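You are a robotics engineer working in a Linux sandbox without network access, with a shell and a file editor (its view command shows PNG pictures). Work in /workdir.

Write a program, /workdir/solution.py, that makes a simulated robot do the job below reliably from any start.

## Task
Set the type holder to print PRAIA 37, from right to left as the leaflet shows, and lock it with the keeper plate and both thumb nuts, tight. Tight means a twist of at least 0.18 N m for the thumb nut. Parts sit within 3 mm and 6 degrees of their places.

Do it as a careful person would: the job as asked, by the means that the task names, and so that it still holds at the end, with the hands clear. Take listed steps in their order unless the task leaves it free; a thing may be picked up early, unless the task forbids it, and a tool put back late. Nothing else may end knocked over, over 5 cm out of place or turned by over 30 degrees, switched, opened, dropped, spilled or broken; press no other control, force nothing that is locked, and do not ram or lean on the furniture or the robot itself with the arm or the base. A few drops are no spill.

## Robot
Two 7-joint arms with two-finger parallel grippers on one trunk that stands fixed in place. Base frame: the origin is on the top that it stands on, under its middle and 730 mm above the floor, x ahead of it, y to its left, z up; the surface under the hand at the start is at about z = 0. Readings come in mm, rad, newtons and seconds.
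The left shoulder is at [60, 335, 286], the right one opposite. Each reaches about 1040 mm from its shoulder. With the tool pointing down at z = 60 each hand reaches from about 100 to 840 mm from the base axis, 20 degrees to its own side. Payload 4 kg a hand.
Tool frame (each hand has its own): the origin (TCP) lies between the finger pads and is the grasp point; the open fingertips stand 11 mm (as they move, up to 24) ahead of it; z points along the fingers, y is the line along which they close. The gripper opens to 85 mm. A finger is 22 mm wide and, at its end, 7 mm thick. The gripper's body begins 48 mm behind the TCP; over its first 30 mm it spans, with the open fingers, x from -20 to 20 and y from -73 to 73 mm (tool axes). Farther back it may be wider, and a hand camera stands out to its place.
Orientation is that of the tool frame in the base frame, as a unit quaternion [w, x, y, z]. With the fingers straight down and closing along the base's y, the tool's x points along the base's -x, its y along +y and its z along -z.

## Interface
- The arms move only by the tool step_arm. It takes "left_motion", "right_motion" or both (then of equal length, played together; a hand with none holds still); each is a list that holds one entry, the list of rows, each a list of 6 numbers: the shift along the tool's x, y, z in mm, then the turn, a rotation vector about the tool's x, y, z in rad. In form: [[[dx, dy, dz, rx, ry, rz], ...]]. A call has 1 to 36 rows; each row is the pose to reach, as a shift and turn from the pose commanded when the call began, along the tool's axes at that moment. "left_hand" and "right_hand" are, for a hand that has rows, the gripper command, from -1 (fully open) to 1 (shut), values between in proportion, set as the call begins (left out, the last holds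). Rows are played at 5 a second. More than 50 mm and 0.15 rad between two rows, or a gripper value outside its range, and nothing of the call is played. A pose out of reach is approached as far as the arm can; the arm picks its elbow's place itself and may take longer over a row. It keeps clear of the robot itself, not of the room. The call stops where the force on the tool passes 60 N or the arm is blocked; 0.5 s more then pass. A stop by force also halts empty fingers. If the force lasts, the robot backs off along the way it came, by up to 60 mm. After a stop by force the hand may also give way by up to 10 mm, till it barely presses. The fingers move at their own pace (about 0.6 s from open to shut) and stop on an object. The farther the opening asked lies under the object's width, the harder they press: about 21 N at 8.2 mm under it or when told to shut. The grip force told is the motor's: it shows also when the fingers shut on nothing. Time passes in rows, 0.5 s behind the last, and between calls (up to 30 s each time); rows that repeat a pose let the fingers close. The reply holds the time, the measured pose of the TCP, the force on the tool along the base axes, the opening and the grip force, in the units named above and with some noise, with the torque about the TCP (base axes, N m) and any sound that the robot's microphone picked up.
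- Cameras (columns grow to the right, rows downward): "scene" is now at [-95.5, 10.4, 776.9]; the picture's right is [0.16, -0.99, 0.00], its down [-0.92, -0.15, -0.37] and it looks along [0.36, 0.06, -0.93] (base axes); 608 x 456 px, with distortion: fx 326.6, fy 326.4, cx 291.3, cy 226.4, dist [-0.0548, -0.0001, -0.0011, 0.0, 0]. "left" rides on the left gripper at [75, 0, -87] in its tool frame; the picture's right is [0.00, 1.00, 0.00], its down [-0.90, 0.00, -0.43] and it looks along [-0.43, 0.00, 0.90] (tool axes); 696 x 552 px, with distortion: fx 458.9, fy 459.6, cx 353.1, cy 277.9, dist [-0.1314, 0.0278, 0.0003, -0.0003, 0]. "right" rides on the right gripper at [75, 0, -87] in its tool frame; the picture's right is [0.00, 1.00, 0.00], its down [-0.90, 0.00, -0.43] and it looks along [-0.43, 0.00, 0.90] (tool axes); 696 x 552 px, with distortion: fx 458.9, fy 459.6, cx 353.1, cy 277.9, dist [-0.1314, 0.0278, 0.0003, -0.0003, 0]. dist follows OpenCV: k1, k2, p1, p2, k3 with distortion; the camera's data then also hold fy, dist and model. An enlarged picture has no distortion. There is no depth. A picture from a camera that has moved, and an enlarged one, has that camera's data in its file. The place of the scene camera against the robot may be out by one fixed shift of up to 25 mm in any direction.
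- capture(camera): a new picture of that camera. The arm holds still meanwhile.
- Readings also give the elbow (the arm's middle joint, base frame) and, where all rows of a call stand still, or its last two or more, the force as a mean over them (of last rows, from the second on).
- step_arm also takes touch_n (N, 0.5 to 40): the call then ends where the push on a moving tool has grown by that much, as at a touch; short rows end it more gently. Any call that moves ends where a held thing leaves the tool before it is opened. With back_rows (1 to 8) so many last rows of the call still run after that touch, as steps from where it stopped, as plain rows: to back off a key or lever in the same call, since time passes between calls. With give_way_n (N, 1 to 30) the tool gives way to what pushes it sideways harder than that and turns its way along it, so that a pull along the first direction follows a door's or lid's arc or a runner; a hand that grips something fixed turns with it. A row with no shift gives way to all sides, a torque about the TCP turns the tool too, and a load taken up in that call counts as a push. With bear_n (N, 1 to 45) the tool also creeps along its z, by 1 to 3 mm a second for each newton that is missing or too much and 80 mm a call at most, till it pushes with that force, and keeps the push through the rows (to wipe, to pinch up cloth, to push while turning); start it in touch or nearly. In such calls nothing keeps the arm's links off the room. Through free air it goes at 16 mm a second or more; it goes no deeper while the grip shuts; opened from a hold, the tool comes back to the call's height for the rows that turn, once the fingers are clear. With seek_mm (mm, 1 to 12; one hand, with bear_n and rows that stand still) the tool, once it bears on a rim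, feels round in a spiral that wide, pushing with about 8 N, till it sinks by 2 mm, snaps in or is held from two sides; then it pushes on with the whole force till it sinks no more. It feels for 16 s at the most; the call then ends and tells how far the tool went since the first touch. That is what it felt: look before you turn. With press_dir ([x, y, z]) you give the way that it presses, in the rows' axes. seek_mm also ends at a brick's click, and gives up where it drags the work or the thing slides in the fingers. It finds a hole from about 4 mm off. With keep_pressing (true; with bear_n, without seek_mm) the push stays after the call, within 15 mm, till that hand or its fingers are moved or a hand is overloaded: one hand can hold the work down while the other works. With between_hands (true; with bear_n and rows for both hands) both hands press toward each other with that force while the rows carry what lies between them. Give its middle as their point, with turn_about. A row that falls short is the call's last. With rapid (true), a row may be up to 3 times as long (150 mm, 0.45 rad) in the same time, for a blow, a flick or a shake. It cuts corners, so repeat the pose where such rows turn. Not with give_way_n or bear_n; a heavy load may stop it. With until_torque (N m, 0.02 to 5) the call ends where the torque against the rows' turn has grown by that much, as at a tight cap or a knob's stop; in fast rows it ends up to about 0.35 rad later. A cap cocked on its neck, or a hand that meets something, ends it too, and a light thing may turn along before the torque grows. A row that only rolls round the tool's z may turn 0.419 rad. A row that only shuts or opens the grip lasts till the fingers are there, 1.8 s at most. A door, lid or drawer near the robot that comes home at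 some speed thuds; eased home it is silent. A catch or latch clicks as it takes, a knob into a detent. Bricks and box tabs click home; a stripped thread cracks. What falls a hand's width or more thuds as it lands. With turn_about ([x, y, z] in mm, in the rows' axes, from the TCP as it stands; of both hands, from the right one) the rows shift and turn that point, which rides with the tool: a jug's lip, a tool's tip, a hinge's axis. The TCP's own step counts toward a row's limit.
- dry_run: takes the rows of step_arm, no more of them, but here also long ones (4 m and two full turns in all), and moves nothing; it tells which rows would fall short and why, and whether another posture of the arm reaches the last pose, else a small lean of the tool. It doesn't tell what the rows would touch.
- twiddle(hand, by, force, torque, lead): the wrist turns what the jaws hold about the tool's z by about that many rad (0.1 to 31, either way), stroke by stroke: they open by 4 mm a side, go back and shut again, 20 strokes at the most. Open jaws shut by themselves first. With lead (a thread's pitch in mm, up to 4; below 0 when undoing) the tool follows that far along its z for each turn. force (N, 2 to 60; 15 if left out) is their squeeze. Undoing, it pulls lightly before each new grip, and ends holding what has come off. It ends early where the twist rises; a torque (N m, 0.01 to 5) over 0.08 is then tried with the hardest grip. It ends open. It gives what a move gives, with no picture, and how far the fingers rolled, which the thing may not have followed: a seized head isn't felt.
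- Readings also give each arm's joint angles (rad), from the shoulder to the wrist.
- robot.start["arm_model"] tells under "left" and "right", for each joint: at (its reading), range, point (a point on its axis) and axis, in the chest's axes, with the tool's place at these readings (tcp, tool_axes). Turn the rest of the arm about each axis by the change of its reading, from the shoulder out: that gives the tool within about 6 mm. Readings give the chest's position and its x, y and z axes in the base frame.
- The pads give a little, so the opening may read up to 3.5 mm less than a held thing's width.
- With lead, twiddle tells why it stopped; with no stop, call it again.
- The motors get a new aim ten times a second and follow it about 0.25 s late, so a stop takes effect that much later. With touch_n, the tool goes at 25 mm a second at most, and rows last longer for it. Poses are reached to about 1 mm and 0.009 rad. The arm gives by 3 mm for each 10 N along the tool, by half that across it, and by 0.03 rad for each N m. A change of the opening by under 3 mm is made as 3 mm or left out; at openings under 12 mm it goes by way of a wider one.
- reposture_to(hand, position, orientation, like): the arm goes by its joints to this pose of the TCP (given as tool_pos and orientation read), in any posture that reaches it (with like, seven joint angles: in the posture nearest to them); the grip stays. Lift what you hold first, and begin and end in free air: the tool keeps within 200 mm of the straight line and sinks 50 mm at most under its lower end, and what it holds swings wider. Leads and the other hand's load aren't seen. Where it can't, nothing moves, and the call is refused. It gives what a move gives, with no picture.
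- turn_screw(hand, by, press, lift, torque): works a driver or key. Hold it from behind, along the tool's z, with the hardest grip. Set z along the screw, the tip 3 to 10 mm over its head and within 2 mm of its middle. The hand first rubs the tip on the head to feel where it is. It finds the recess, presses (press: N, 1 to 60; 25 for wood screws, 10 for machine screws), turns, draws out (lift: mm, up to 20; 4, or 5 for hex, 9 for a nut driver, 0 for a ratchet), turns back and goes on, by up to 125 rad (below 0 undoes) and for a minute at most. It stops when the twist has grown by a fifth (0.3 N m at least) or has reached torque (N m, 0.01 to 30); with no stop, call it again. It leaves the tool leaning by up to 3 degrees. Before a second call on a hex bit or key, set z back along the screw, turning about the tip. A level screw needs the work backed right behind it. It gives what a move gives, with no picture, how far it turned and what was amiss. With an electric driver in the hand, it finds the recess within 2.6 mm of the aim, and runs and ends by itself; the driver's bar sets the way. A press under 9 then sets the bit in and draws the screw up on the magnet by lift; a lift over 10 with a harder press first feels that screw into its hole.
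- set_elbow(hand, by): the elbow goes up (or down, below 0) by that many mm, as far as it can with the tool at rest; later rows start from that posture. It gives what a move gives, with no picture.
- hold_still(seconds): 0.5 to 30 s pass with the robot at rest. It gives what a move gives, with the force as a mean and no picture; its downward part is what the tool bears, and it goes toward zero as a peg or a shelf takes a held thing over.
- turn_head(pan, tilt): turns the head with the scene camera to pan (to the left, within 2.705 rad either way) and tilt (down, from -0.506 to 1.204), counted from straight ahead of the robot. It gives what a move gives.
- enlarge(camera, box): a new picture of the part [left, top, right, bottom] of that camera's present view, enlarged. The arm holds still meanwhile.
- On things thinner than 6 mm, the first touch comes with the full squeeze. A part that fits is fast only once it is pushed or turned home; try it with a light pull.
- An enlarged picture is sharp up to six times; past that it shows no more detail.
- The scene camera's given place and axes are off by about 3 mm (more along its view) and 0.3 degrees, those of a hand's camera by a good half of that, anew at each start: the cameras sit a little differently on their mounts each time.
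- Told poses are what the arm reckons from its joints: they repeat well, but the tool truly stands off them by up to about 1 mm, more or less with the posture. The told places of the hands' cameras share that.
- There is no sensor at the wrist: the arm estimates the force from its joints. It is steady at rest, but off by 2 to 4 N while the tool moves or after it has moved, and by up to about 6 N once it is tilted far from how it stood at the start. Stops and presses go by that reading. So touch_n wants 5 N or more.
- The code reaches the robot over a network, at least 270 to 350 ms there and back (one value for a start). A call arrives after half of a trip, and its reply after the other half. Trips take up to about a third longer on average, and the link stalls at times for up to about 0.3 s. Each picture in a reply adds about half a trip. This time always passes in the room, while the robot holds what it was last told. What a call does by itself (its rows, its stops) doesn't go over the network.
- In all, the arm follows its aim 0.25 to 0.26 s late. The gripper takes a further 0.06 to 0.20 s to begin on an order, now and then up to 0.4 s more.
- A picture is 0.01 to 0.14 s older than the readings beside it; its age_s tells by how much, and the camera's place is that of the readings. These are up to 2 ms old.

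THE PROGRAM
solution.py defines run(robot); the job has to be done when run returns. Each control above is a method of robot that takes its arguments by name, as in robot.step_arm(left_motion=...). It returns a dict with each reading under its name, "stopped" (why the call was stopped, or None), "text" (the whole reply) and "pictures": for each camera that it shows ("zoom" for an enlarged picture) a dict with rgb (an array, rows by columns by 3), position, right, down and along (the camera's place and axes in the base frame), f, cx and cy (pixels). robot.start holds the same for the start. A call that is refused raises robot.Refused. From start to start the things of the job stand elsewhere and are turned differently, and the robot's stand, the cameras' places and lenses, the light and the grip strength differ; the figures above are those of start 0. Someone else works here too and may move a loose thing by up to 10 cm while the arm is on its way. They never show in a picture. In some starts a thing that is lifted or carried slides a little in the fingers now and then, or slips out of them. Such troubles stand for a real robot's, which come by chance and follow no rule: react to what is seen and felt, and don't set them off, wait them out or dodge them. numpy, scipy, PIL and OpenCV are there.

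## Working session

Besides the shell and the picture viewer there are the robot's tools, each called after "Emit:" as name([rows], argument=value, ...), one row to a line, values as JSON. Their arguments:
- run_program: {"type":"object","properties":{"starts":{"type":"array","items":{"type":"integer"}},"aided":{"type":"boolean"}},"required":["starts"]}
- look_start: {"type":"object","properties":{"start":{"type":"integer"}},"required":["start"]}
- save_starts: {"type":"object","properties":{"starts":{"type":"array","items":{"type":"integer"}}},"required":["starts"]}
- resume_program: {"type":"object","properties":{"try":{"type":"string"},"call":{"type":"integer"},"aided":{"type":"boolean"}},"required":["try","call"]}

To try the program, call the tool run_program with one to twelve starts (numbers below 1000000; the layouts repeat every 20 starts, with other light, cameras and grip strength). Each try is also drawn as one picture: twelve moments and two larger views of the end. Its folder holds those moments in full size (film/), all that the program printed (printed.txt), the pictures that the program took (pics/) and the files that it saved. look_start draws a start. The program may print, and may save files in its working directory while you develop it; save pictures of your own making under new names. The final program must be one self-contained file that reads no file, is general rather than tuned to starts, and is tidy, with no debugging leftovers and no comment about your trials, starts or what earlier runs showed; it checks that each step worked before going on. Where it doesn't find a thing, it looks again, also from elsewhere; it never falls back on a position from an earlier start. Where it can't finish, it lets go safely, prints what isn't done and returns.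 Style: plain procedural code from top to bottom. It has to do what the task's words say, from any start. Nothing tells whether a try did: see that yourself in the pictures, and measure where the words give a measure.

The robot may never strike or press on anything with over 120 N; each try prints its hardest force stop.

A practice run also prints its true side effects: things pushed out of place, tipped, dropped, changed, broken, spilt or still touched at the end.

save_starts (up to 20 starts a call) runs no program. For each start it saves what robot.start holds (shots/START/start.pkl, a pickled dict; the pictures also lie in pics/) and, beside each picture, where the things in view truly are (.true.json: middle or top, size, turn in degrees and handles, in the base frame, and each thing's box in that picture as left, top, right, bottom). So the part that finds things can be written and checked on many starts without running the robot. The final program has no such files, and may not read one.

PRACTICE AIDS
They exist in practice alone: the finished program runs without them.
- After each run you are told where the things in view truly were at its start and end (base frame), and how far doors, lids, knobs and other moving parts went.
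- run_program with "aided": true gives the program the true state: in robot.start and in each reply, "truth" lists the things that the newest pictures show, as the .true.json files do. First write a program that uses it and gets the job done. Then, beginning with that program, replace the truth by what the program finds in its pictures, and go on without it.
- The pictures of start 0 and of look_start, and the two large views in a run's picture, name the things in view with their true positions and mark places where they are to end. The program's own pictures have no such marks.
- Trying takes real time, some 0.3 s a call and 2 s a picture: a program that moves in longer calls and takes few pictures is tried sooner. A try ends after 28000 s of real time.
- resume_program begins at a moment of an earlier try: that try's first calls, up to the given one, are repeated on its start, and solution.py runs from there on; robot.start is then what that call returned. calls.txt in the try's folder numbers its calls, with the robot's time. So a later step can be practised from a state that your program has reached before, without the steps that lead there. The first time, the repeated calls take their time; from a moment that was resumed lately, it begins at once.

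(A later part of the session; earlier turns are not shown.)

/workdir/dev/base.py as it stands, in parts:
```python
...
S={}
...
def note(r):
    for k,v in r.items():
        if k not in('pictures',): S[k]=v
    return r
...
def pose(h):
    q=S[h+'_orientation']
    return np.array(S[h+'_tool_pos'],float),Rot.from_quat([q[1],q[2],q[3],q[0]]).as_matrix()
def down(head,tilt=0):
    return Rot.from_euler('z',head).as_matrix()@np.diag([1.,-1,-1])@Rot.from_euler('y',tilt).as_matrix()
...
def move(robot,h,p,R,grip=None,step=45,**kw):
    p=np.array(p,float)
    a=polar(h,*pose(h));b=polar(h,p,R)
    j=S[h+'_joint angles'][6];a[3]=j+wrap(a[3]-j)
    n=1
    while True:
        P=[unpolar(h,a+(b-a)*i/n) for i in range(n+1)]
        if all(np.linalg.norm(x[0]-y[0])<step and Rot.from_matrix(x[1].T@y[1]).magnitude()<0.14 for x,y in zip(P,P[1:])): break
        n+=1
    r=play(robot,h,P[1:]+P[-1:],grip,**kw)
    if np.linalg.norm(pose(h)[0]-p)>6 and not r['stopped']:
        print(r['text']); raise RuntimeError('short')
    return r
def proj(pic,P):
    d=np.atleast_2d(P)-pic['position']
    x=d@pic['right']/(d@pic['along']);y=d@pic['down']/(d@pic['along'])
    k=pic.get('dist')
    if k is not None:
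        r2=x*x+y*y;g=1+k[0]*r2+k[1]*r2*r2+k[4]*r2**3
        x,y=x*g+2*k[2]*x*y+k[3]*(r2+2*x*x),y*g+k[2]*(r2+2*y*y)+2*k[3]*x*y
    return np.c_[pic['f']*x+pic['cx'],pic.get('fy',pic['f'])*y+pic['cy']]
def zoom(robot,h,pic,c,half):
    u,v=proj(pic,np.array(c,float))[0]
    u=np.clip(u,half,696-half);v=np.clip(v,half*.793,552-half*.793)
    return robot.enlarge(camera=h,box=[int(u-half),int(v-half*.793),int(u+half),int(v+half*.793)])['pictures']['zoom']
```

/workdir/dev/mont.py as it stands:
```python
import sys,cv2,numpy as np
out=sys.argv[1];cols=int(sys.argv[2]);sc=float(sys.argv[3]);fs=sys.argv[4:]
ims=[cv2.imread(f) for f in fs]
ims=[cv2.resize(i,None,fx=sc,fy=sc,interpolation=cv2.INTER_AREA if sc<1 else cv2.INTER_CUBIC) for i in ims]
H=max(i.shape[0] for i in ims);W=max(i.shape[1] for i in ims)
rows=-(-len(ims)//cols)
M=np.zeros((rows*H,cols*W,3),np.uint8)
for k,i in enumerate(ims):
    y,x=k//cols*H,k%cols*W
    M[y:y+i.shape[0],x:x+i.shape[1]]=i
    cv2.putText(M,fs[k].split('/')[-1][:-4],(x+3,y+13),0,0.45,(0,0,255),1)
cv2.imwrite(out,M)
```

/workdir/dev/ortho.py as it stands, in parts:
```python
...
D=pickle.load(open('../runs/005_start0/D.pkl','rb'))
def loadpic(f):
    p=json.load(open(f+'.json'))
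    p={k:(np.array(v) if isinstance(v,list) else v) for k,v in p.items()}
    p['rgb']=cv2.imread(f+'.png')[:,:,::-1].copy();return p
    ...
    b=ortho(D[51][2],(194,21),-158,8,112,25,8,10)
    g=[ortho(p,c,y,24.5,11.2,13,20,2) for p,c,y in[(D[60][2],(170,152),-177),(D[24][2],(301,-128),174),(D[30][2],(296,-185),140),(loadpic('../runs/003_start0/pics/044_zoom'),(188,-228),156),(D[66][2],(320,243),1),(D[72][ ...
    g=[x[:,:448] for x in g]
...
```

View /workdir/dev/a.png

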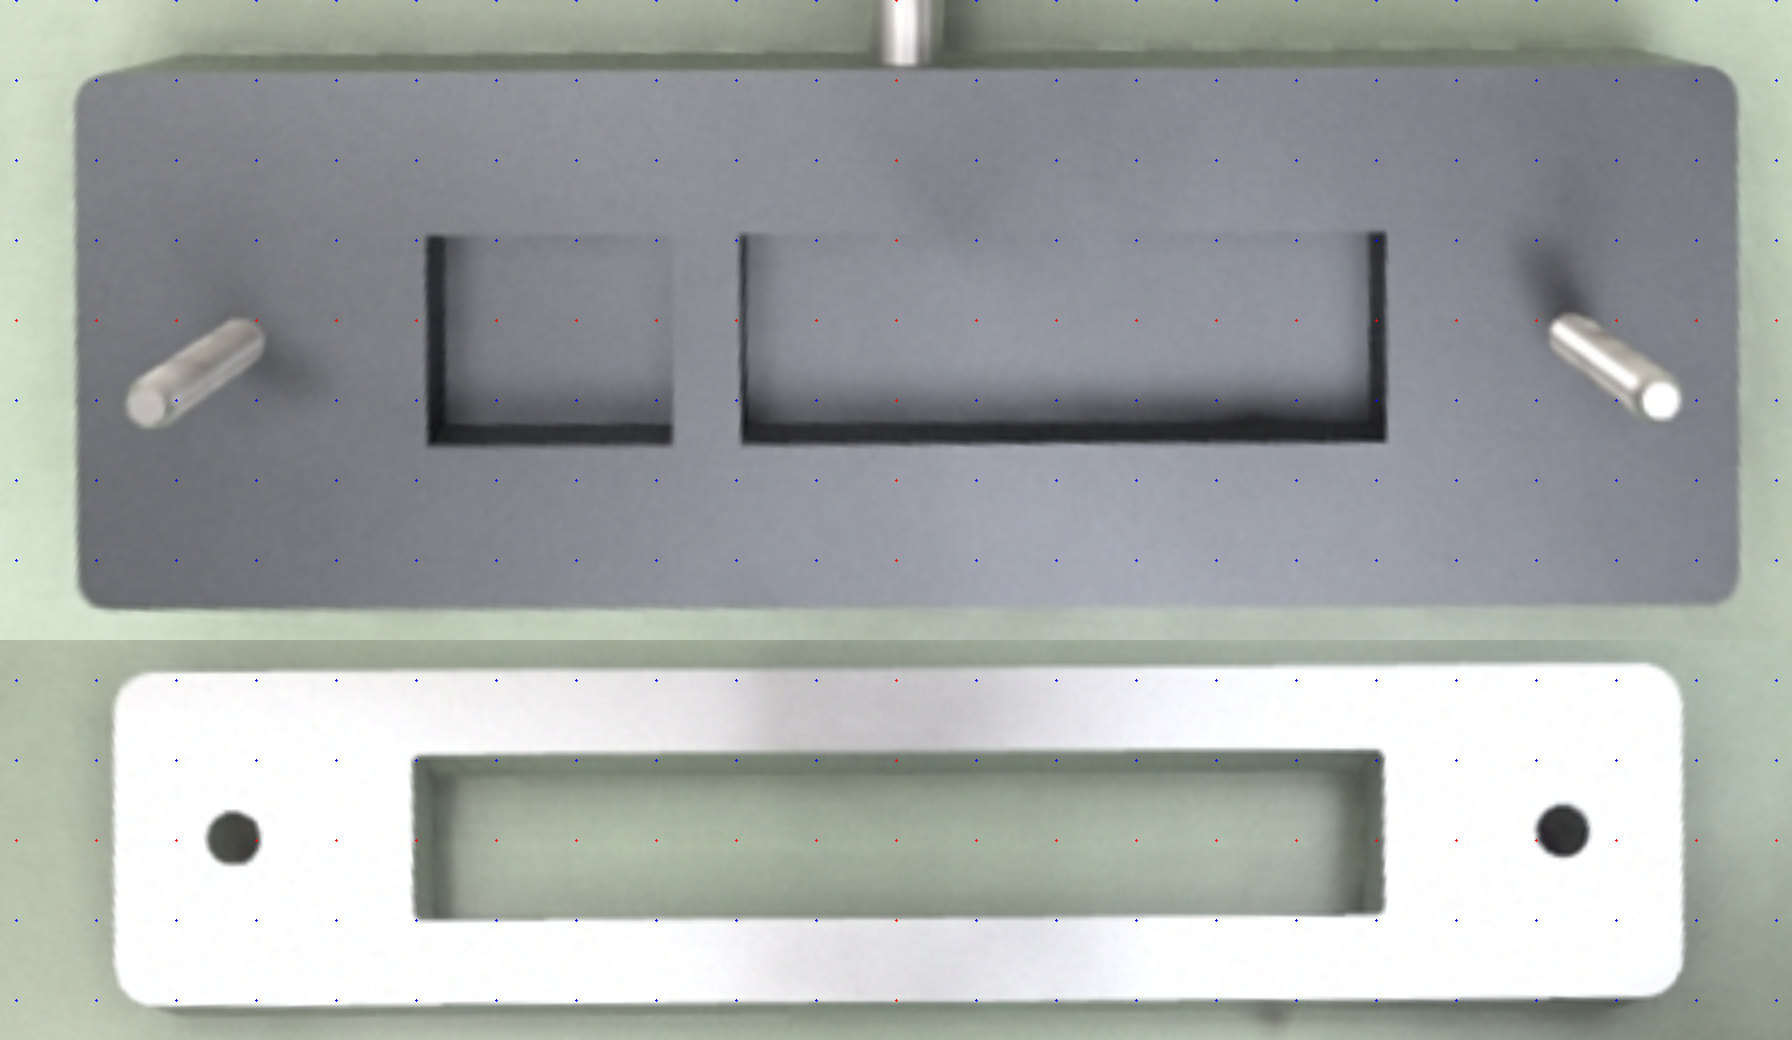

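View /workdir/dev/b.png

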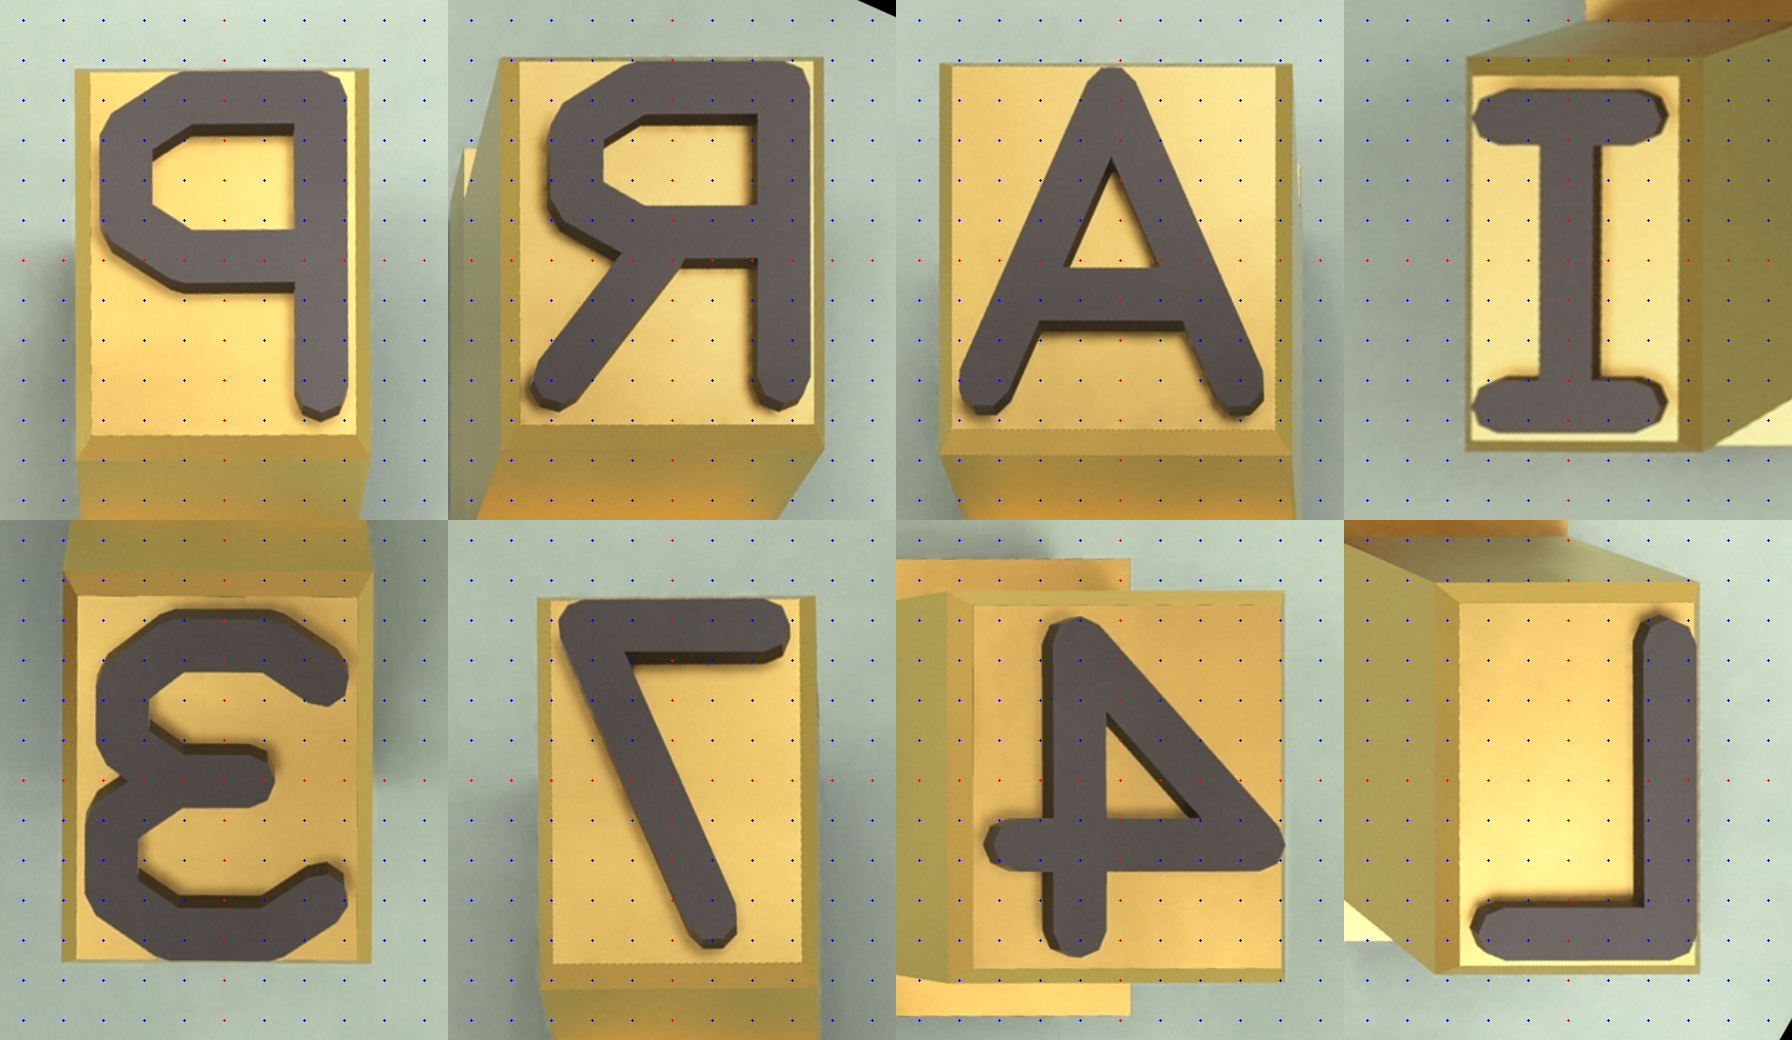

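```bash
cd /workdir/dev; cat > edge.py <<'E'
from base import *
UP=np.array([0,0,1.]);NONE=np.zeros(3)
def edge(a,b,face,also=NONE,sign=0,n=10,trim=0.08):
    a=np.array(a,float);b=np.array(b,float)
    t=np.linspace(trim,1-trim,n)[:,None]
    return np.c_[a+(b-a)*t,np.tile(np.r_[(b-a)/np.linalg.norm(b-a),face,also,sign],(n,1))]
def rect(x0,x1,y0,y1):
    c=np.array([[x0,y0,0],[x1,y0,0],[x1,y1,0],[x0,y1,0]],float)
    for k in range(4):
        a,b=c[k],c[(k+1)%4]
        yield a,b,np.cross(b-a,UP)/np.linalg.norm(b-a)
def ring(c,rf,sign,n):
    t=np.arange(n)*2*np.pi/n
    f=lambda t:np.c_[rf(t)*np.cos(t),rf(t)*np.sin(t),0*t]+c
    T=f(t+1e-4)-f(t-1e-4);T/=np.linalg.norm(T,axis=1)[:,None]
    return np.c_[f(t),T,np.tile(np.r_[UP,NONE,sign],(n,1))]
def hidden(P,eye,lo,hi):
    d=eye-P;d[np.abs(d)<1e-9]=1e-9
    a=(np.array(lo)-P)/d;b=(np.array(hi)-P)/d
    return np.maximum(np.minimum(a,b).max(1),0)<np.minimum(np.maximum(a,b).min(1),1)
def search(pic,uv,nrm,sign,reach):
    if 'fl' not in pic: pic['fl']=cv2.GaussianBlur(pic['rgb'].astype(np.float32),(0,0),0.8)
    s=np.arange(-reach-1,reach+1.01,0.5)
    tan=nrm[:,::-1]*[1,-1]
    prof=sum(cv2.remap(pic['fl'],(uv[:,None]+tan[:,None]*o+nrm[:,None]*s[None,:,None]).astype(np.float32),None,cv2.INTER_LINEAR,borderMode=cv2.BORDER_REPLICATE) for o in(-1.5,0,1.5))/3
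    g=prof[:,2:]-prof[:,:-2];s=s[1:-1]
    m=np.linalg.norm(g,axis=2)*np.where(g.sum(2)*sign[:,None]<0,0.1,1)
    pk=(m[:,1:-1]>=m[:,:-2])&(m[:,1:-1]>m[:,2:])
    k=np.argmax(pk*m[:,1:-1]*np.exp(-0.7*(s[1:-1]/reach)**2),1)+1;i=np.arange(len(k))
    a,b,c=m[i,k-1],m[i,k],m[i,k+1]
    off=s[k]+0.25*np.clip((a-c)/(a-2*b+c-1e-9),-1,1)
    return off,np.where(pk[i,k-1],b,0)
E
cat > bundle.py <<'E'
from edge import *
from ortho import D,loadpic
from scipy.optimize import least_squares
import sys
G0=dict(hx=105,hy=34,hz=20,pw=13.2,pd=6,p0=-60.5,p1=-29.7,p2=-20.8,p3=60.5,sx=84,sz=46,sr=2.0,
 kx=99,ky=21,kz=8,wx0=-61.3,wx1=61.3,wy=10.4,kh=84,kr=3.3,
 by=10,fy=13,fz=5.8,bz=22.7,ch=0.8,tz=23.5,gz=24.5,gw=1.35,nz=16,nr=3.2,n0=13.4,n1=0.6,n2=0.,n3=0.)
GL={'P':[[(4.9,-7.3),(4.9,7.3),(-1.9,7.3),(-4.9,5.4),(-4.9,1.2),(-1.9,-0.7),(4.9,-0.7)]],
'R':[[(5.7,-7.3),(5.7,7.3),(-1.6,7.3),(-4.8,5.5),(-4.8,1.8),(-1.6,0),(5.7,0)],[(0.1,0),(-5.7,-7.3)]],
'A':[[(-6.4,-7.3),(0,7.3),(6.4,-7.3)],[(-4.4,-2.9),(4.4,-2.9)]],
'I':[[(-3.4,7.3),(3.4,7.3)],[(0,7.3),(0,-7.3)],[(-3.4,-7.3),(3.4,-7.3)]],
'3':[[(5.3,5.5),(2.7,7.3),(-1.9,7.3),(-4.7,5.3),(-4.7,2.2),(-1.9,0.4),(1.6,0.4)],[(-1.9,0.4),(-5.3,-1.8),(-5.3,-5.1),(-2.3,-7.3),(2.7,-7.3),(5.3,-5.5)]],
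'7':[[(4.5,7.3),(-4.5,7.3),(1.8,-7.3)]],'4':[[(-3,-7.3),(-3,7.3),(6,-2.9),(-6,-2.9)]],'L':[[(4.1,7.3),(4.1,-7.3),(-4.1,-7.3)]]}
W={'P':15,'R':16,'A':18,'I':12,'3':16,'7':14,'4':17,'L':13.5}
def segd(P,a,b):
    t=np.clip((P-a)@(b-a)/((b-a)@(b-a)),0,1);return np.linalg.norm(P-a-t[:,None]*(b-a),axis=1)
KEEP={}
def model(tag,g):
    E=[]
    if tag=='holder':
        for a,b,n in rect(-g['hx'],g['hx'],-g['hy'],g['hy']): E.append(edge(a+UP*g['hz'],b+UP*g['hz'],UP,n=50))
        for x0,x1 in((g['p0'],g['p1']),(g['p2'],g['p3'])):
            for a,b,n in rect(x0,x1,-g['pw'],g['pw']):
                E.append(edge(a+UP*g['hz'],b+UP*g['hz'],UP,-n,1,20));z=g['hz']-g['pd']
                E.append(edge(a+UP*z,b+UP*z,UP,-n,-1,10,0.25))
        for s in(-1,1): E.append(ring([s*g['sx'],0,g['sz']],lambda t:g['sr'],0,16))
    elif tag=='plate':
        z=UP*g['kz']
        for a,b,n in rect(-g['kx'],g['kx'],-g['ky'],g['ky']): E.append(edge(a+z,b+z,UP,NONE,-1,40,0.14))
        for a,b,n in rect(g['wx0'],g['wx1'],-g['wy'],g['wy']): E.append(edge(a+z,b+z,UP,NONE,1,30))
        for s in(-1,1): E.append(ring([s*g['kh'],0,g['kz']],lambda t:g['kr'],1,24))
    elif tag=='nut':
        E.append(ring([0,0,g['nz']],lambda t:g['nr'],1,40))
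        E.append(ring([0,0,g['nz']],lambda t:g['n0']+g['n1']*np.cos(10*t)+g['n2']*np.cos(20*t)+g['n3']*np.cos(30*t),0,200))
    else:
        w=g['w'+tag]/2;segs=[]
        for i,l in enumerate(GL[tag]):
            v=[np.array([g[f'g{tag}{i}_{j}x'],g[f'g{tag}{i}_{j}y'],0]) for j in range(len(l))];segs+=list(zip(v,v[1:]))
        for a,b in segs+[s[::-1] for s in segs]:
            n=np.cross(b-a,UP)/np.linalg.norm(b-a)
            for z,al in((g['gz'],-n),(g['tz'],n)): E.append(edge(a+n*g['gw']+UP*z,b+n*g['gw']+UP*z,UP,al,1,10))
        E=np.vstack(E)
        if tag not in KEEP: KEEP[tag]=np.sum([segd(E[:,:3]*[1,1,0]+0.5*np.cross(E[:,3:6],UP),a,b)<g['gw']+0.49 for a,b in segs],0)==0
        E=[E[KEEP[tag]]]
        c=g['ch']
        for a,b,n in rect(-w+c,w-c,-g['by']+c,g['by']-c): E.append(edge(a+UP*g['tz'],b+UP*g['tz'],UP,n+0.2*UP,0,16))
        for a,b,n in rect(-w,w,-g['by'],g['by']):
            E.append(edge(a+UP*g['bz'],b+UP*g['bz'],UP,n+0.3*UP,0,16))
            t=np.cross(UP,n)
            E.append(edge(a+UP*7,a+UP*22,n,NONE,0,12));E.append(edge(b+UP*7,b+UP*22,n,-t,0,12))
        for a,b,n in rect(-w,w,-g['fy'],g['fy']):
            E.append(edge(a,b,n,NONE,0,16))
            if abs(n[1])>.5: E.append(edge(a+UP*g['fz'],b+UP*g['fz'],UP,NONE,0,12))
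    return np.vstack(E)
OBJ={'holder':(385,-1.5,-86.8),'plate':(194,21,-157.7),'nut':(442,-166,79),'P':(170,152,-177),'R':(301,-128,174),'A':(296,-185,140),'I':(188,-228,156),'3':(320,243,1),'7':(272,237,172),'4':(400,165,-90),'L':(340,-195,-90)}
V=[];k=-1
for t,h,p,_ in D[1:]:
    if 'dist' in p: k+=1
    if 'dist' not in p: V.append((t,p,k))
V.append(('I',loadpic('../runs/003_start0/pics/044_zoom'),k+1))
g=dict(G0);sig={k:3. for k in g}
for k in('kz','nz'): sig[k]=0.01
for t in GL:
    g['w'+t]=W[t];sig['w'+t]=1
    for i,l in enumerate(GL[t]):
        for j,v in enumerate(l):
            for a,x in zip('xy',v): g[f'g{t}{i}_{j}{a}']=x;sig[f'g{t}{i}_{j}{a}']=0.3
for t,o in OBJ.items():
    for a,x in zip('xya',o): g['o'+t+a]=x;sig['o'+t+a]=5
for i in range(6):
    g[f'm{i}']=0;sig[f'm{i}']=3 if i<3 else .005
    for k in range(V[-1][2]+1): g[f'v{k}_{i}']=0;sig[f'v{k}_{i}']=.3 if i<3 else .001
prior=dict(g)
def cam(p,k,g):
    R=np.c_[p['right'],p['down'],p['along']];m=np.array([g[f'm{i}']+g[f'v{k}_{i}'] for i in range(6)])
    R=Rot.from_matrix(R).as_matrix()
    R2=R@Rot.from_rotvec(m[3:]).as_matrix()
    return dict(p,position=p['position']+R@m[:3],right=R2[:,0],down=R2[:,1],along=R2[:,2])
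def place(t,g): return np.array([g['o'+t+'x'],g['o'+t+'y'],0]),Rot.from_euler('z',g['o'+t+'a'],degrees=True).as_matrix()
def uvs(v,g,E):
    c,R=place(v[0],g);return proj(cam(v[1],v[2],g),E[:,:3]@R.T+c)
names=list(g)
for it,reach in enumerate([22,20,16,12,8,6,6,5,4,4,3,3,3,2,2]):
    A=np.diag([1/(sig[n] if it>3 or n[0] in 'omv' or n in('hz','sz') else 1e-4)**2 for n in names]);b=-A@np.array([g[n]-prior[n] for n in names]);rs={}
    Es={t:model(t,g) for t in OBJ}
    dE={t:{n:e for n in names if (n in G0 or n=='w'+t or n.startswith('g'+t)) for e in[model(t,{**g,n:g[n]+1e-4})] if np.abs(e-Es[t]).max()>0} for t in OBJ}
    for vi,v in enumerate(V):
        t,p,k=v;E=Es[t];c,R=place(t,g);q=cam(p,k,g);eye=R.T@(q['position']-c)
        d=eye-E[:,:3];d/=np.linalg.norm(d,axis=1)[:,None]
        uv=uvs(v,g,E);ok=((d*E[:,6:9]).sum(1)>0.03)&(((d*E[:,9:12]).sum(1)>(0.1 if t=='holder' else 0))|~E[:,9:12].any(1))&(uv>5).all(1)&(uv<np.array(p['rgb'].shape[1::-1])-5).all(1)
        if t in GL: ok&=~hidden(E[:,:3].copy(),eye,[-g['w'+t]/2+.05,-9.9,0.1],[g['w'+t]/2-.05,9.9,g['bz']-.1])
        if ok.sum()<3: continue
        tn=uvs(v,g,E[ok,:3]+E[ok,3:6]*.01)-uv[ok];tn/=np.linalg.norm(tn,axis=1)[:,None];nr=np.c_[-tn[:,1],tn[:,0]]
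        off,st=search(p,uv[ok],nr,E[ok,12],reach)
        w=np.clip(st/12,0,1)**2/(1+(off/(reach*(.6 if it<4 else .25)))**2)**2/0.5**2
        idx=[];J=[]
        for n in names:
            if n in dE[t]: u=uvs(v,g,dE[t][n][ok]);e=1e-4
            elif n[0]=='m' or n.startswith(f'v{k}_') or n[:-1]=='o'+t: u=uvs(v,{**g,n:g[n]+1e-5},E[ok]);e=1e-5
            else: continue
            idx.append(names.index(n));J.append(((u-uv[ok])*nr).sum(1)/e)
        J=np.array(J).T;A[np.ix_(idx,idx)]+=J.T@(J*w[:,None]);b[idx]+=J.T@(w*off)
        rs.setdefault(t,[]).extend(np.abs(off[st>6]))
        if it==14:
            im=p['rgb'][:,:,::-1].copy()
            for u,o,s_ in zip(uv[ok],off,st): cv2.circle(im,tuple(int(x*16) for x in u),24,(255,0,0) if abs(o)<.7 and s_>6 else (0,0,255),-1,cv2.LINE_AA,4)
            cv2.imwrite(f'/tmp/v{vi:02d}_{t}.png',im)
    for n,x in zip(names,np.linalg.solve(A,b)): g[n]+=x
print({t:round(float(np.median(r)),2) for t,r in rs.items()})
print({n:round(float(g[n]),4 if n[0]=='m' else 2) for n in names if n in G0 or n[0] in 'mow'})
for t in GL: print(t,[[(round(float(g[f'g{t}{i}_{j}x']),2),round(float(g[f'g{t}{i}_{j}y']),2)) for j in range(len(l))] for i,l in enumerate(GL[t])])
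vv=np.array([[g[f'v{k}_{i}'] for i in range(6)] for k in range(V[-1][2]+1)]);print(vv.std(0),np.abs(vv).max(0))
E
time python3 bundle.py; python3 mont.py a.png 4 0.66 /tmp/v00* /tmp/v01* /tmp/v04* /tmp/v16* /tmp/v20* /tmp/v25* /tmp/v27* /tmp/v29* /tmp/v36* /tmp/v39* /tmp/v42* /tmp/v47*
```

```text
{'holder': 0.07, 'R': 0.07, 'A': 0.08, 'L': 0.11, 'nut': 0.07, 'plate': 0.06, 'P': 0.09, '3': 0.09, '7': 0.07, '4': 0.14, 'I': 0.08}
{'hx': 104.66, 'hy': 33.9, 'hz': 21.32, 'pw': 13.3, 'pd': 7.9, 'p0': -60.46, 'p1': -29.35, 'p2': -20.9, 'p3': 60.45, 'sx': 83.7, 'sz': 45.31, 'sr': 2.01, 'kx': 98.29, 'ky': 20.89, 'kz': 8.0, 'wx0': -60.98, 'wx1': 60.97, 'wy': 10.48, 'kh': 83.36, 'kr': 3.39, 'by': 10.02, 'fy': 13.0, 'fz': 6.66, 'bz': 22.04, 'ch': 0.82, 'tz': 23.18, 'gz': 24.4, 'gw': 1.32, 'nz': 16.0, 'nr': 3.31, 'n0': 13.28, 'n1': 0.61, 'n2': 0.01, 'n3': 0.0, 'wP': 15.04, 'wR': 16.54, 'wA': 18.04, 'wI': 12.02, 'w3': 15.84, 'w7': 14.24, 'w4': 16.98, 'wL': 13.55, 'oholderx': 384.61, 'oholdery': -0.73, 'oholdera': -86.74, 'oplatex': 193.48, 'oplatey': 20.29, 'oplatea': -157.71, 'onutx': 441.75, 'onuty': -166.01, 'onuta': 79.08, 'oPx': 169.45, 'oPy': 151.89, 'oPa': -176.8, 'oRx': 300.75, 'oRy': -128.33, 'oRa': 174.11, 'oAx': 295.21, 'oAy': -185.16, 'oAa': 139.9, 'oIx': 187.71, 'oIy': -228.45, 'oIa': 155.78, 'o3x': 319.14, 'o3y': 243.32, 'o3a': 0.76, 'o7x': 271.09, 'o7y': 237.22, 'o7a': 172.34, 'o4x': 399.51, 'o4y': 165.05, 'o4a': -89.91, 'oLx': 339.58, 'oLy': -195.07, 'oLa': -89.87, 'm0': -0.4917, 'm1': -0.604, 'm2': -0.8332, 'm3': -0.0008, 'm4': -0.0013, 'm5': -0.0002}
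P [[(4.9, -7.3), (4.9, 7.24), (-1.95, 7.24), (-4.9, 5.35), (-4.9, 1.16), (-1.97, -0.73), (4.9, -0.74)]]
R [[(5.64, -7.3), (5.64, 7.25), (-1.69, 7.25), (-4.74, 5.37), (-4.75, 1.74), (-1.7, 0.0), (5.7, -0.0)], [(0.03, 0.05), (-5.69, -7.3)]]
A [[(-6.42, -7.29), (-0.0, 7.25), (6.41, -7.29)], [(-4.4, -2.91), (4.4, -2.92)]]
I [[(-3.4, 7.23), (3.4, 7.23)], [(-0.02, 7.3), (-0.03, -7.3)], [(-3.4, -7.26), (3.4, -7.25)]]
3 [[(5.3, 5.51), (2.65, 7.25), (-2.11, 7.25), (-4.78, 5.22), (-4.78, 2.34), (-2.11, 0.44), (1.6, 0.44)], [(-1.99, 0.54), (-5.3, -1.74), (-5.3, -5.19), (-2.32, -7.24), (2.64, -7.23), (5.29, -5.49)]]
7 [[(4.5, 7.24), (-4.51, 7.24), (1.81, -7.3)]]
4 [[(-2.88, -7.3), (-2.9, 7.2), (5.85, -2.94), (-6.0, -2.9)]]
L [[(4.15, 7.3), (4.15, -7.24), (-4.1, -7.24)]]
[0.17358994 0.19606284 0.11449377 0.00065773 0.00071157 0.00054104] [0.44587028 0.48496296 0.258626   0.00190954 0.00144976 0.00094898]
real	0m12.645s
user	0m14.347s
sys	0m0.260s
```

View /workdir/dev/a.png

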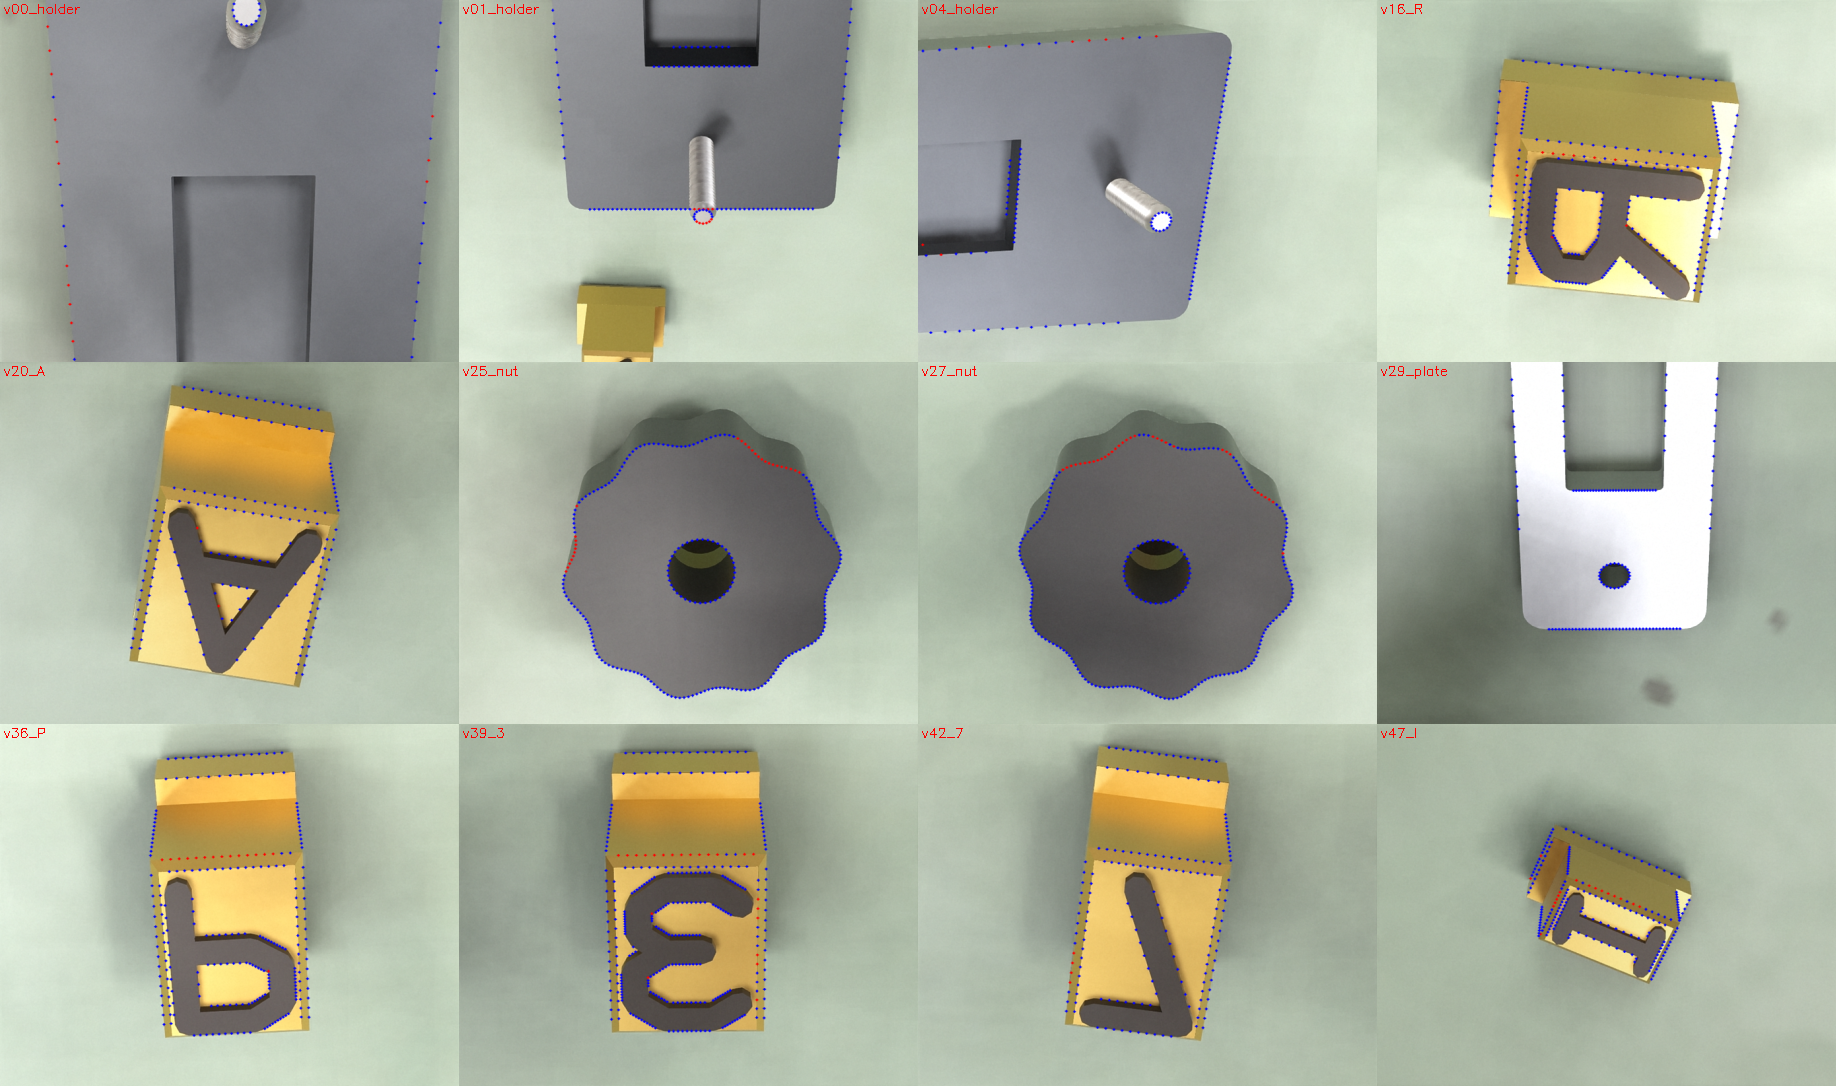

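```bash
cd /workdir; sed -i 's/-p)>6 and/-p)>15 and/' dev/base.py; cat dev/base.py > solution.py; cat >> solution.py <<'E'
def run(robot):
    D=[]
    try: go(robot,D)
    finally: pickle.dump(D,open('D.pkl','wb'))
def go(robot,D):
    note(robot.start)
    def view(h,tag,c,head,z,zooms,back=0,tilt=0):
        head=np.radians(head)
        R=down(head,tilt)
        p=np.array([c[0],c[1],z])-down(head)[:,0]*back
        r=move(robot,h,p,R)
        robot.hold_still(seconds=0.5)
        r=note(robot.capture(camera=h));pic=r['pictures'][h]
        D.append((tag,h,pic,pose(h)))
        for cc,half in zooms:
            D.append((tag,h,zoom(robot,h,pic,cc,half),pose(h)))
    move(robot,'left',[200,650,250],down(0))
    move(robot,'right',[380,-100,220],down(0))
    H=np.array([384.7,-0.7,22]);ax=np.array([np.cos(np.radians(-87)),np.sin(np.radians(-87)),0])
    for z in(300,200,100):
        view('right','holder',H,0,z,[(H+ax*65,110),(H-ax*65,110)],20)
    for z in(50,100,200):
        view('right','R',(301,-128),0,z,[((301,-128,14),60)],20)
    K=np.array([194,21,8.]);ax=np.array([np.cos(np.radians(-158)),np.sin(np.radians(-158)),0])
    for z in(300,200,90):
        view('right','plate',K,112,z,[(K+ax*70,100),(K-ax*70,100)],20)
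    move(robot,'right',[380,-100,220],down(0))
    move(robot,'right',[200,-650,250],down(0))
    move(robot,'left',[350,250,150],down(0))
    move(robot,'left',[300,100,100],down(-np.pi/2))
    for tgt in([386,20,80],[386,20,70],[386.3,20,70],[386.6,20,70],[386.3,20,70],[386,21,70],[386,21,100],[386,21,70]):
        tgt=np.array(tgt,float)
        for k in range(3):
            r=move(robot,'left',tgt,down(-np.pi/2),step=15)
            e=tgt-pose('left')[0]
            r=note(robot.hold_still(seconds=0.5))
            print(tgt,np.round(-e,2),np.round(pose('left')[0]-tgt,2),S['left_orientation'],S['left_wrist_force'],S['clock'])
    for d in [[0,0,0]]*3+[[0.2,0,0]]*6+[[-0.2,0,0]]*10+[[0,0.2,0]]*6+[[0,-0.2,0]]*10:
        note(robot.step_arm(left_motion=[[d+[0,0,0]]]))
        print(d,S['left_tool_pos'])
    for g in(-1,-0.5,0,0.3,0.5,1):
        r=move(robot,'left',[300,100,100],down(-np.pi/2),grip=g)
        r=move(robot,'left',[300,100,100],down(-np.pi/2),grip=g)
        print(g,S['left_opening'],S['left_gripper_force'])
        r=robot.capture(camera='left')
        D.append(('grip%.1f'%S['left_opening'],'left',r['pictures']['left'],pose('left')))
    print(r.keys())
E
```

```text
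(no output)
```

Emit:
run_program(starts=[0], aided=true)

```text
start 0: the program ran to its end; ended at 190 s after 149 calls; force stops 0; side effects: none; picture: runs/006_start0/film.png
truly, at the start (base frame, mm): type holder middle [431.0, 2.0, 23.0], turned -87.0 degrees; letter p slug middle [170.0, 152.0, 12.0], turned -177.0 degrees; letter r slug middle [301.0, -128.0, 12.0], turned 174.0 degrees; letter a slug middle [296.0, -185.0, 12.0], turned 140.0 degrees; letter i slug middle [188.0, -228.0, 12.0], turned 156.0 degrees; letter a slug middle [152.0, 269.0, 12.0], turned -125.0 degrees; figure three slug middle [320.0, 243.0, 12.0], turned 1.0 degrees; figure seven slug middle [272.0, 237.0, 12.0], turned 172.0 degrees; keeper plate middle [194.0, 21.0, 4.0], turned -158.0 degrees; thumb nut middle [442.0, -166.0, 8.0], turned 79.0 degrees; thumb nut middle [369.0, -243.0, 8.0], turned -50.0 degrees; heel tip middle [360.0, -418.0, 135.0], turned -90.0 degrees; heel lift middle [360.0, -418.0, 126.0], turned -90.0 degrees; heel trim middle [360.0, -418.0, 118.0], turned -90.0 degrees; cracked heel block middle [360.0, -418.0, 101.0], turned -90.0 degrees; heel leaflet middle [629.0, -248.0, 133.0], turned -90.0 degrees
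truly, at the end (base frame, mm): type holder middle [431.0, 2.0, 23.0], turned -87.0 degrees; letter p slug middle [170.0, 152.0, 12.0], turned -177.0 degrees; letter r slug middle [301.0, -128.0, 12.0], turned 174.0 degrees; letter a slug middle [296.0, -185.0, 12.0], turned 140.0 degrees; letter i slug middle [188.0, -228.0, 12.0], turned 156.0 degrees; letter a slug middle [152.0, 269.0, 12.0], turned -125.0 degrees; figure three slug middle [320.0, 243.0, 12.0], turned 1.0 degrees; figure seven slug middle [272.0, 237.0, 12.0], turned 172.0 degrees; keeper plate middle [194.0, 21.0, 4.0], turned -158.0 degrees; thumb nut middle [442.0, -166.0, 8.0], turned 79.0 degrees; thumb nut middle [369.0, -243.0, 8.0], turned -50.0 degrees; figure four slug middle [400.0, 165.0, 12.0], turned -90.0 degrees; lasted sandal middle [360.0, -508.0, 74.0], turned -90.0 degrees; scrap tray middle [320.0, -745.0, 15.0], turned -90.0 degrees; heel tip middle [360.0, -418.0, 135.0], turned -90.0 degrees; heel lift middle [360.0, -418.0, 126.0], turned -90.0 degrees
4] [-0.4  0.   0.3] [-0.001, 0.708, -0.706, 0.001] [0.1, -0.1, -0.9] 104.3
[386.3  20.   70. ] [ 0.6  0.1 -0.7] [ 0.5  0.  -0.5] [-0.002, -0.705, 0.709, 0.001] [0.7, 1.2, -1.5] 107.1
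[386.3  20.   70. ] [-0.6 -0.2  0.5] [-0.6 -0.1  0.4] [-0.001, 0.708, -0.706, 0.001] [0.5, -0.4, -1.5] 109.6
[386.  21.  70.] [ 0.1  0.5 -0.5] [ 0.2  0.4 -0.4] [-0.001, 0.708, -0.706, 0.001] [1.0, -0.2, -0.6] 112.5
[386.  21.  70.] [0.1 0.2 0.3] [0.1 0.2 0.4] [-0.003, -0.705, 0.709, 0.001] [0.0, 1.7, -0.6] 115.0
[386.  21.  70.] [-0.   0.2 -0.7] [ 0.   0.3 -0.6] [-0.004, 0.708, -0.706, -0.002] [0.8, 0.1, -1.1] 117.7
[386.  21. 100.] [-0.3 -0.2  0.7] [-0.3 -0.2  0.4] [-0.001, 0.708, -0.706, 0.0] [0.3, 1.7, -1.2] 120.6
[386.  21. 100.] [ 0.2 -0.3 -0.4] [ 0.1 -0.3 -0.3] [-0.002, -0.706, 0.708, -0.001] [0.3, 1.1, -0.8] 123.3
[386.  21. 100.] [ 0.1 -0.3 -0.3] [ 0.1 -0.3 -0.3] [-0.002, -0.706, 0.708, -0.001] [0.4, 1.3, -0.8] 125.9
[386.  21.  70.] [-0.3  0.7  0.5] [-0.1  0.7  0.7] [0.0, 0.709, -0.705, -0.002] [1.1, -0.1, 0.2] 128.8
[386.  21.  70.] [-0.1 -0.1  0.5] [-0.2 -0.2 -0.6] [0.003, -0.706, 0.708, -0.001] [0.5, 1.2, -0.2] 131.4
[386.  21.  70.] [ 0.7 -0.1  0.3] [ 0.7 -0.2  0.3] [-0.001, -0.706, 0.708, 0.002] [0.9, 0.7, -0.4] 134.0
[0, 0, 0] [386.6, 20.8, 70.3]
[0, 0, 0] [386.6, 20.8, 70.3]
[0, 0, 0] [386.7, 20.8, 70.3]
[0.2, 0, 0] [386.6, 20.8, 70.3]
[0.2, 0, 0] [386.6, 20.8, 70.3]
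[0.2, 0, 0] [386.6, 20.8, 70.3]
[0.2, 0, 0] [386.9, 19.8, 70.3]
[0.2, 0, 0] [386.9, 19.8, 70.3]
[0.2, 0, 0] [386.9, 19.8, 70.3]
[-0.2, 0, 0] [386.9, 19.8, 70.3]
[-0.2, 0, 0] [386.9, 19.8, 70.3]
[-0.2, 0, 0] [386.9, 19.8, 70.3]
[-0.2, 0, 0] [386.6, 21.0, 70.4]
[-0.2, 0, 0] [386.6, 20.9, 70.3]
[-0.2, 0, 0] [386.6, 20.9, 70.3]
[-0.2, 0, 0] [386.6, 20.9, 70.3]
[-0.2, 0, 0] [386.6, 20.9, 70.3]
[-0.2, 0, 0] [386.6, 22.0, 70.3]
[-0.2, 0, 0] [386.6, 21.9, 70.3]
[0, 0.2, 0] [386.5, 21.9, 70.3]
[0, 0.2, 0] [386.6, 21.9, 70.3]
[0, 0.2, 0] [386.6, 21.9, 70.3]
[0, 0.2, 0] [385.6, 21.6, 70.4]
[0, 0.2, 0] [385.6, 21.7, 70.3]
[0, 0.2, 0] [385.6, 21.7, 70.3]
[0, -0.2, 0] [385.6, 21.6, 70.3]
[0, -0.2, 0] [385.6, 21.7, 70.3]
[0, -0.2, 0] [385.6, 21.7, 70.3]
[0, -0.2, 0] [385.6, 21.6, 70.3]
[0, -0.2, 0] [386.3, 21.7, 70.0]
[0, -0.2, 0] [386.3, 21.7, 70.1]
[0, -0.2, 0] [386.2, 21.7, 70.1]
[0, -0.2, 0] [386.3, 21.7, 70.1]
[0, -0.2, 0] [386.2, 21.7, 70.1]
[0, -0.2, 0] [387.3, 22.1, 70.1]
-1 85.3 0.0
-0.5 64.5 0.1
0 42.4 0.1
0.3 29.1 0.1
0.5 21.3 0.0
1 0.0 14.6
dict_keys(['stopped', 'text', 'taken', 'truth', 'pictures'])
```

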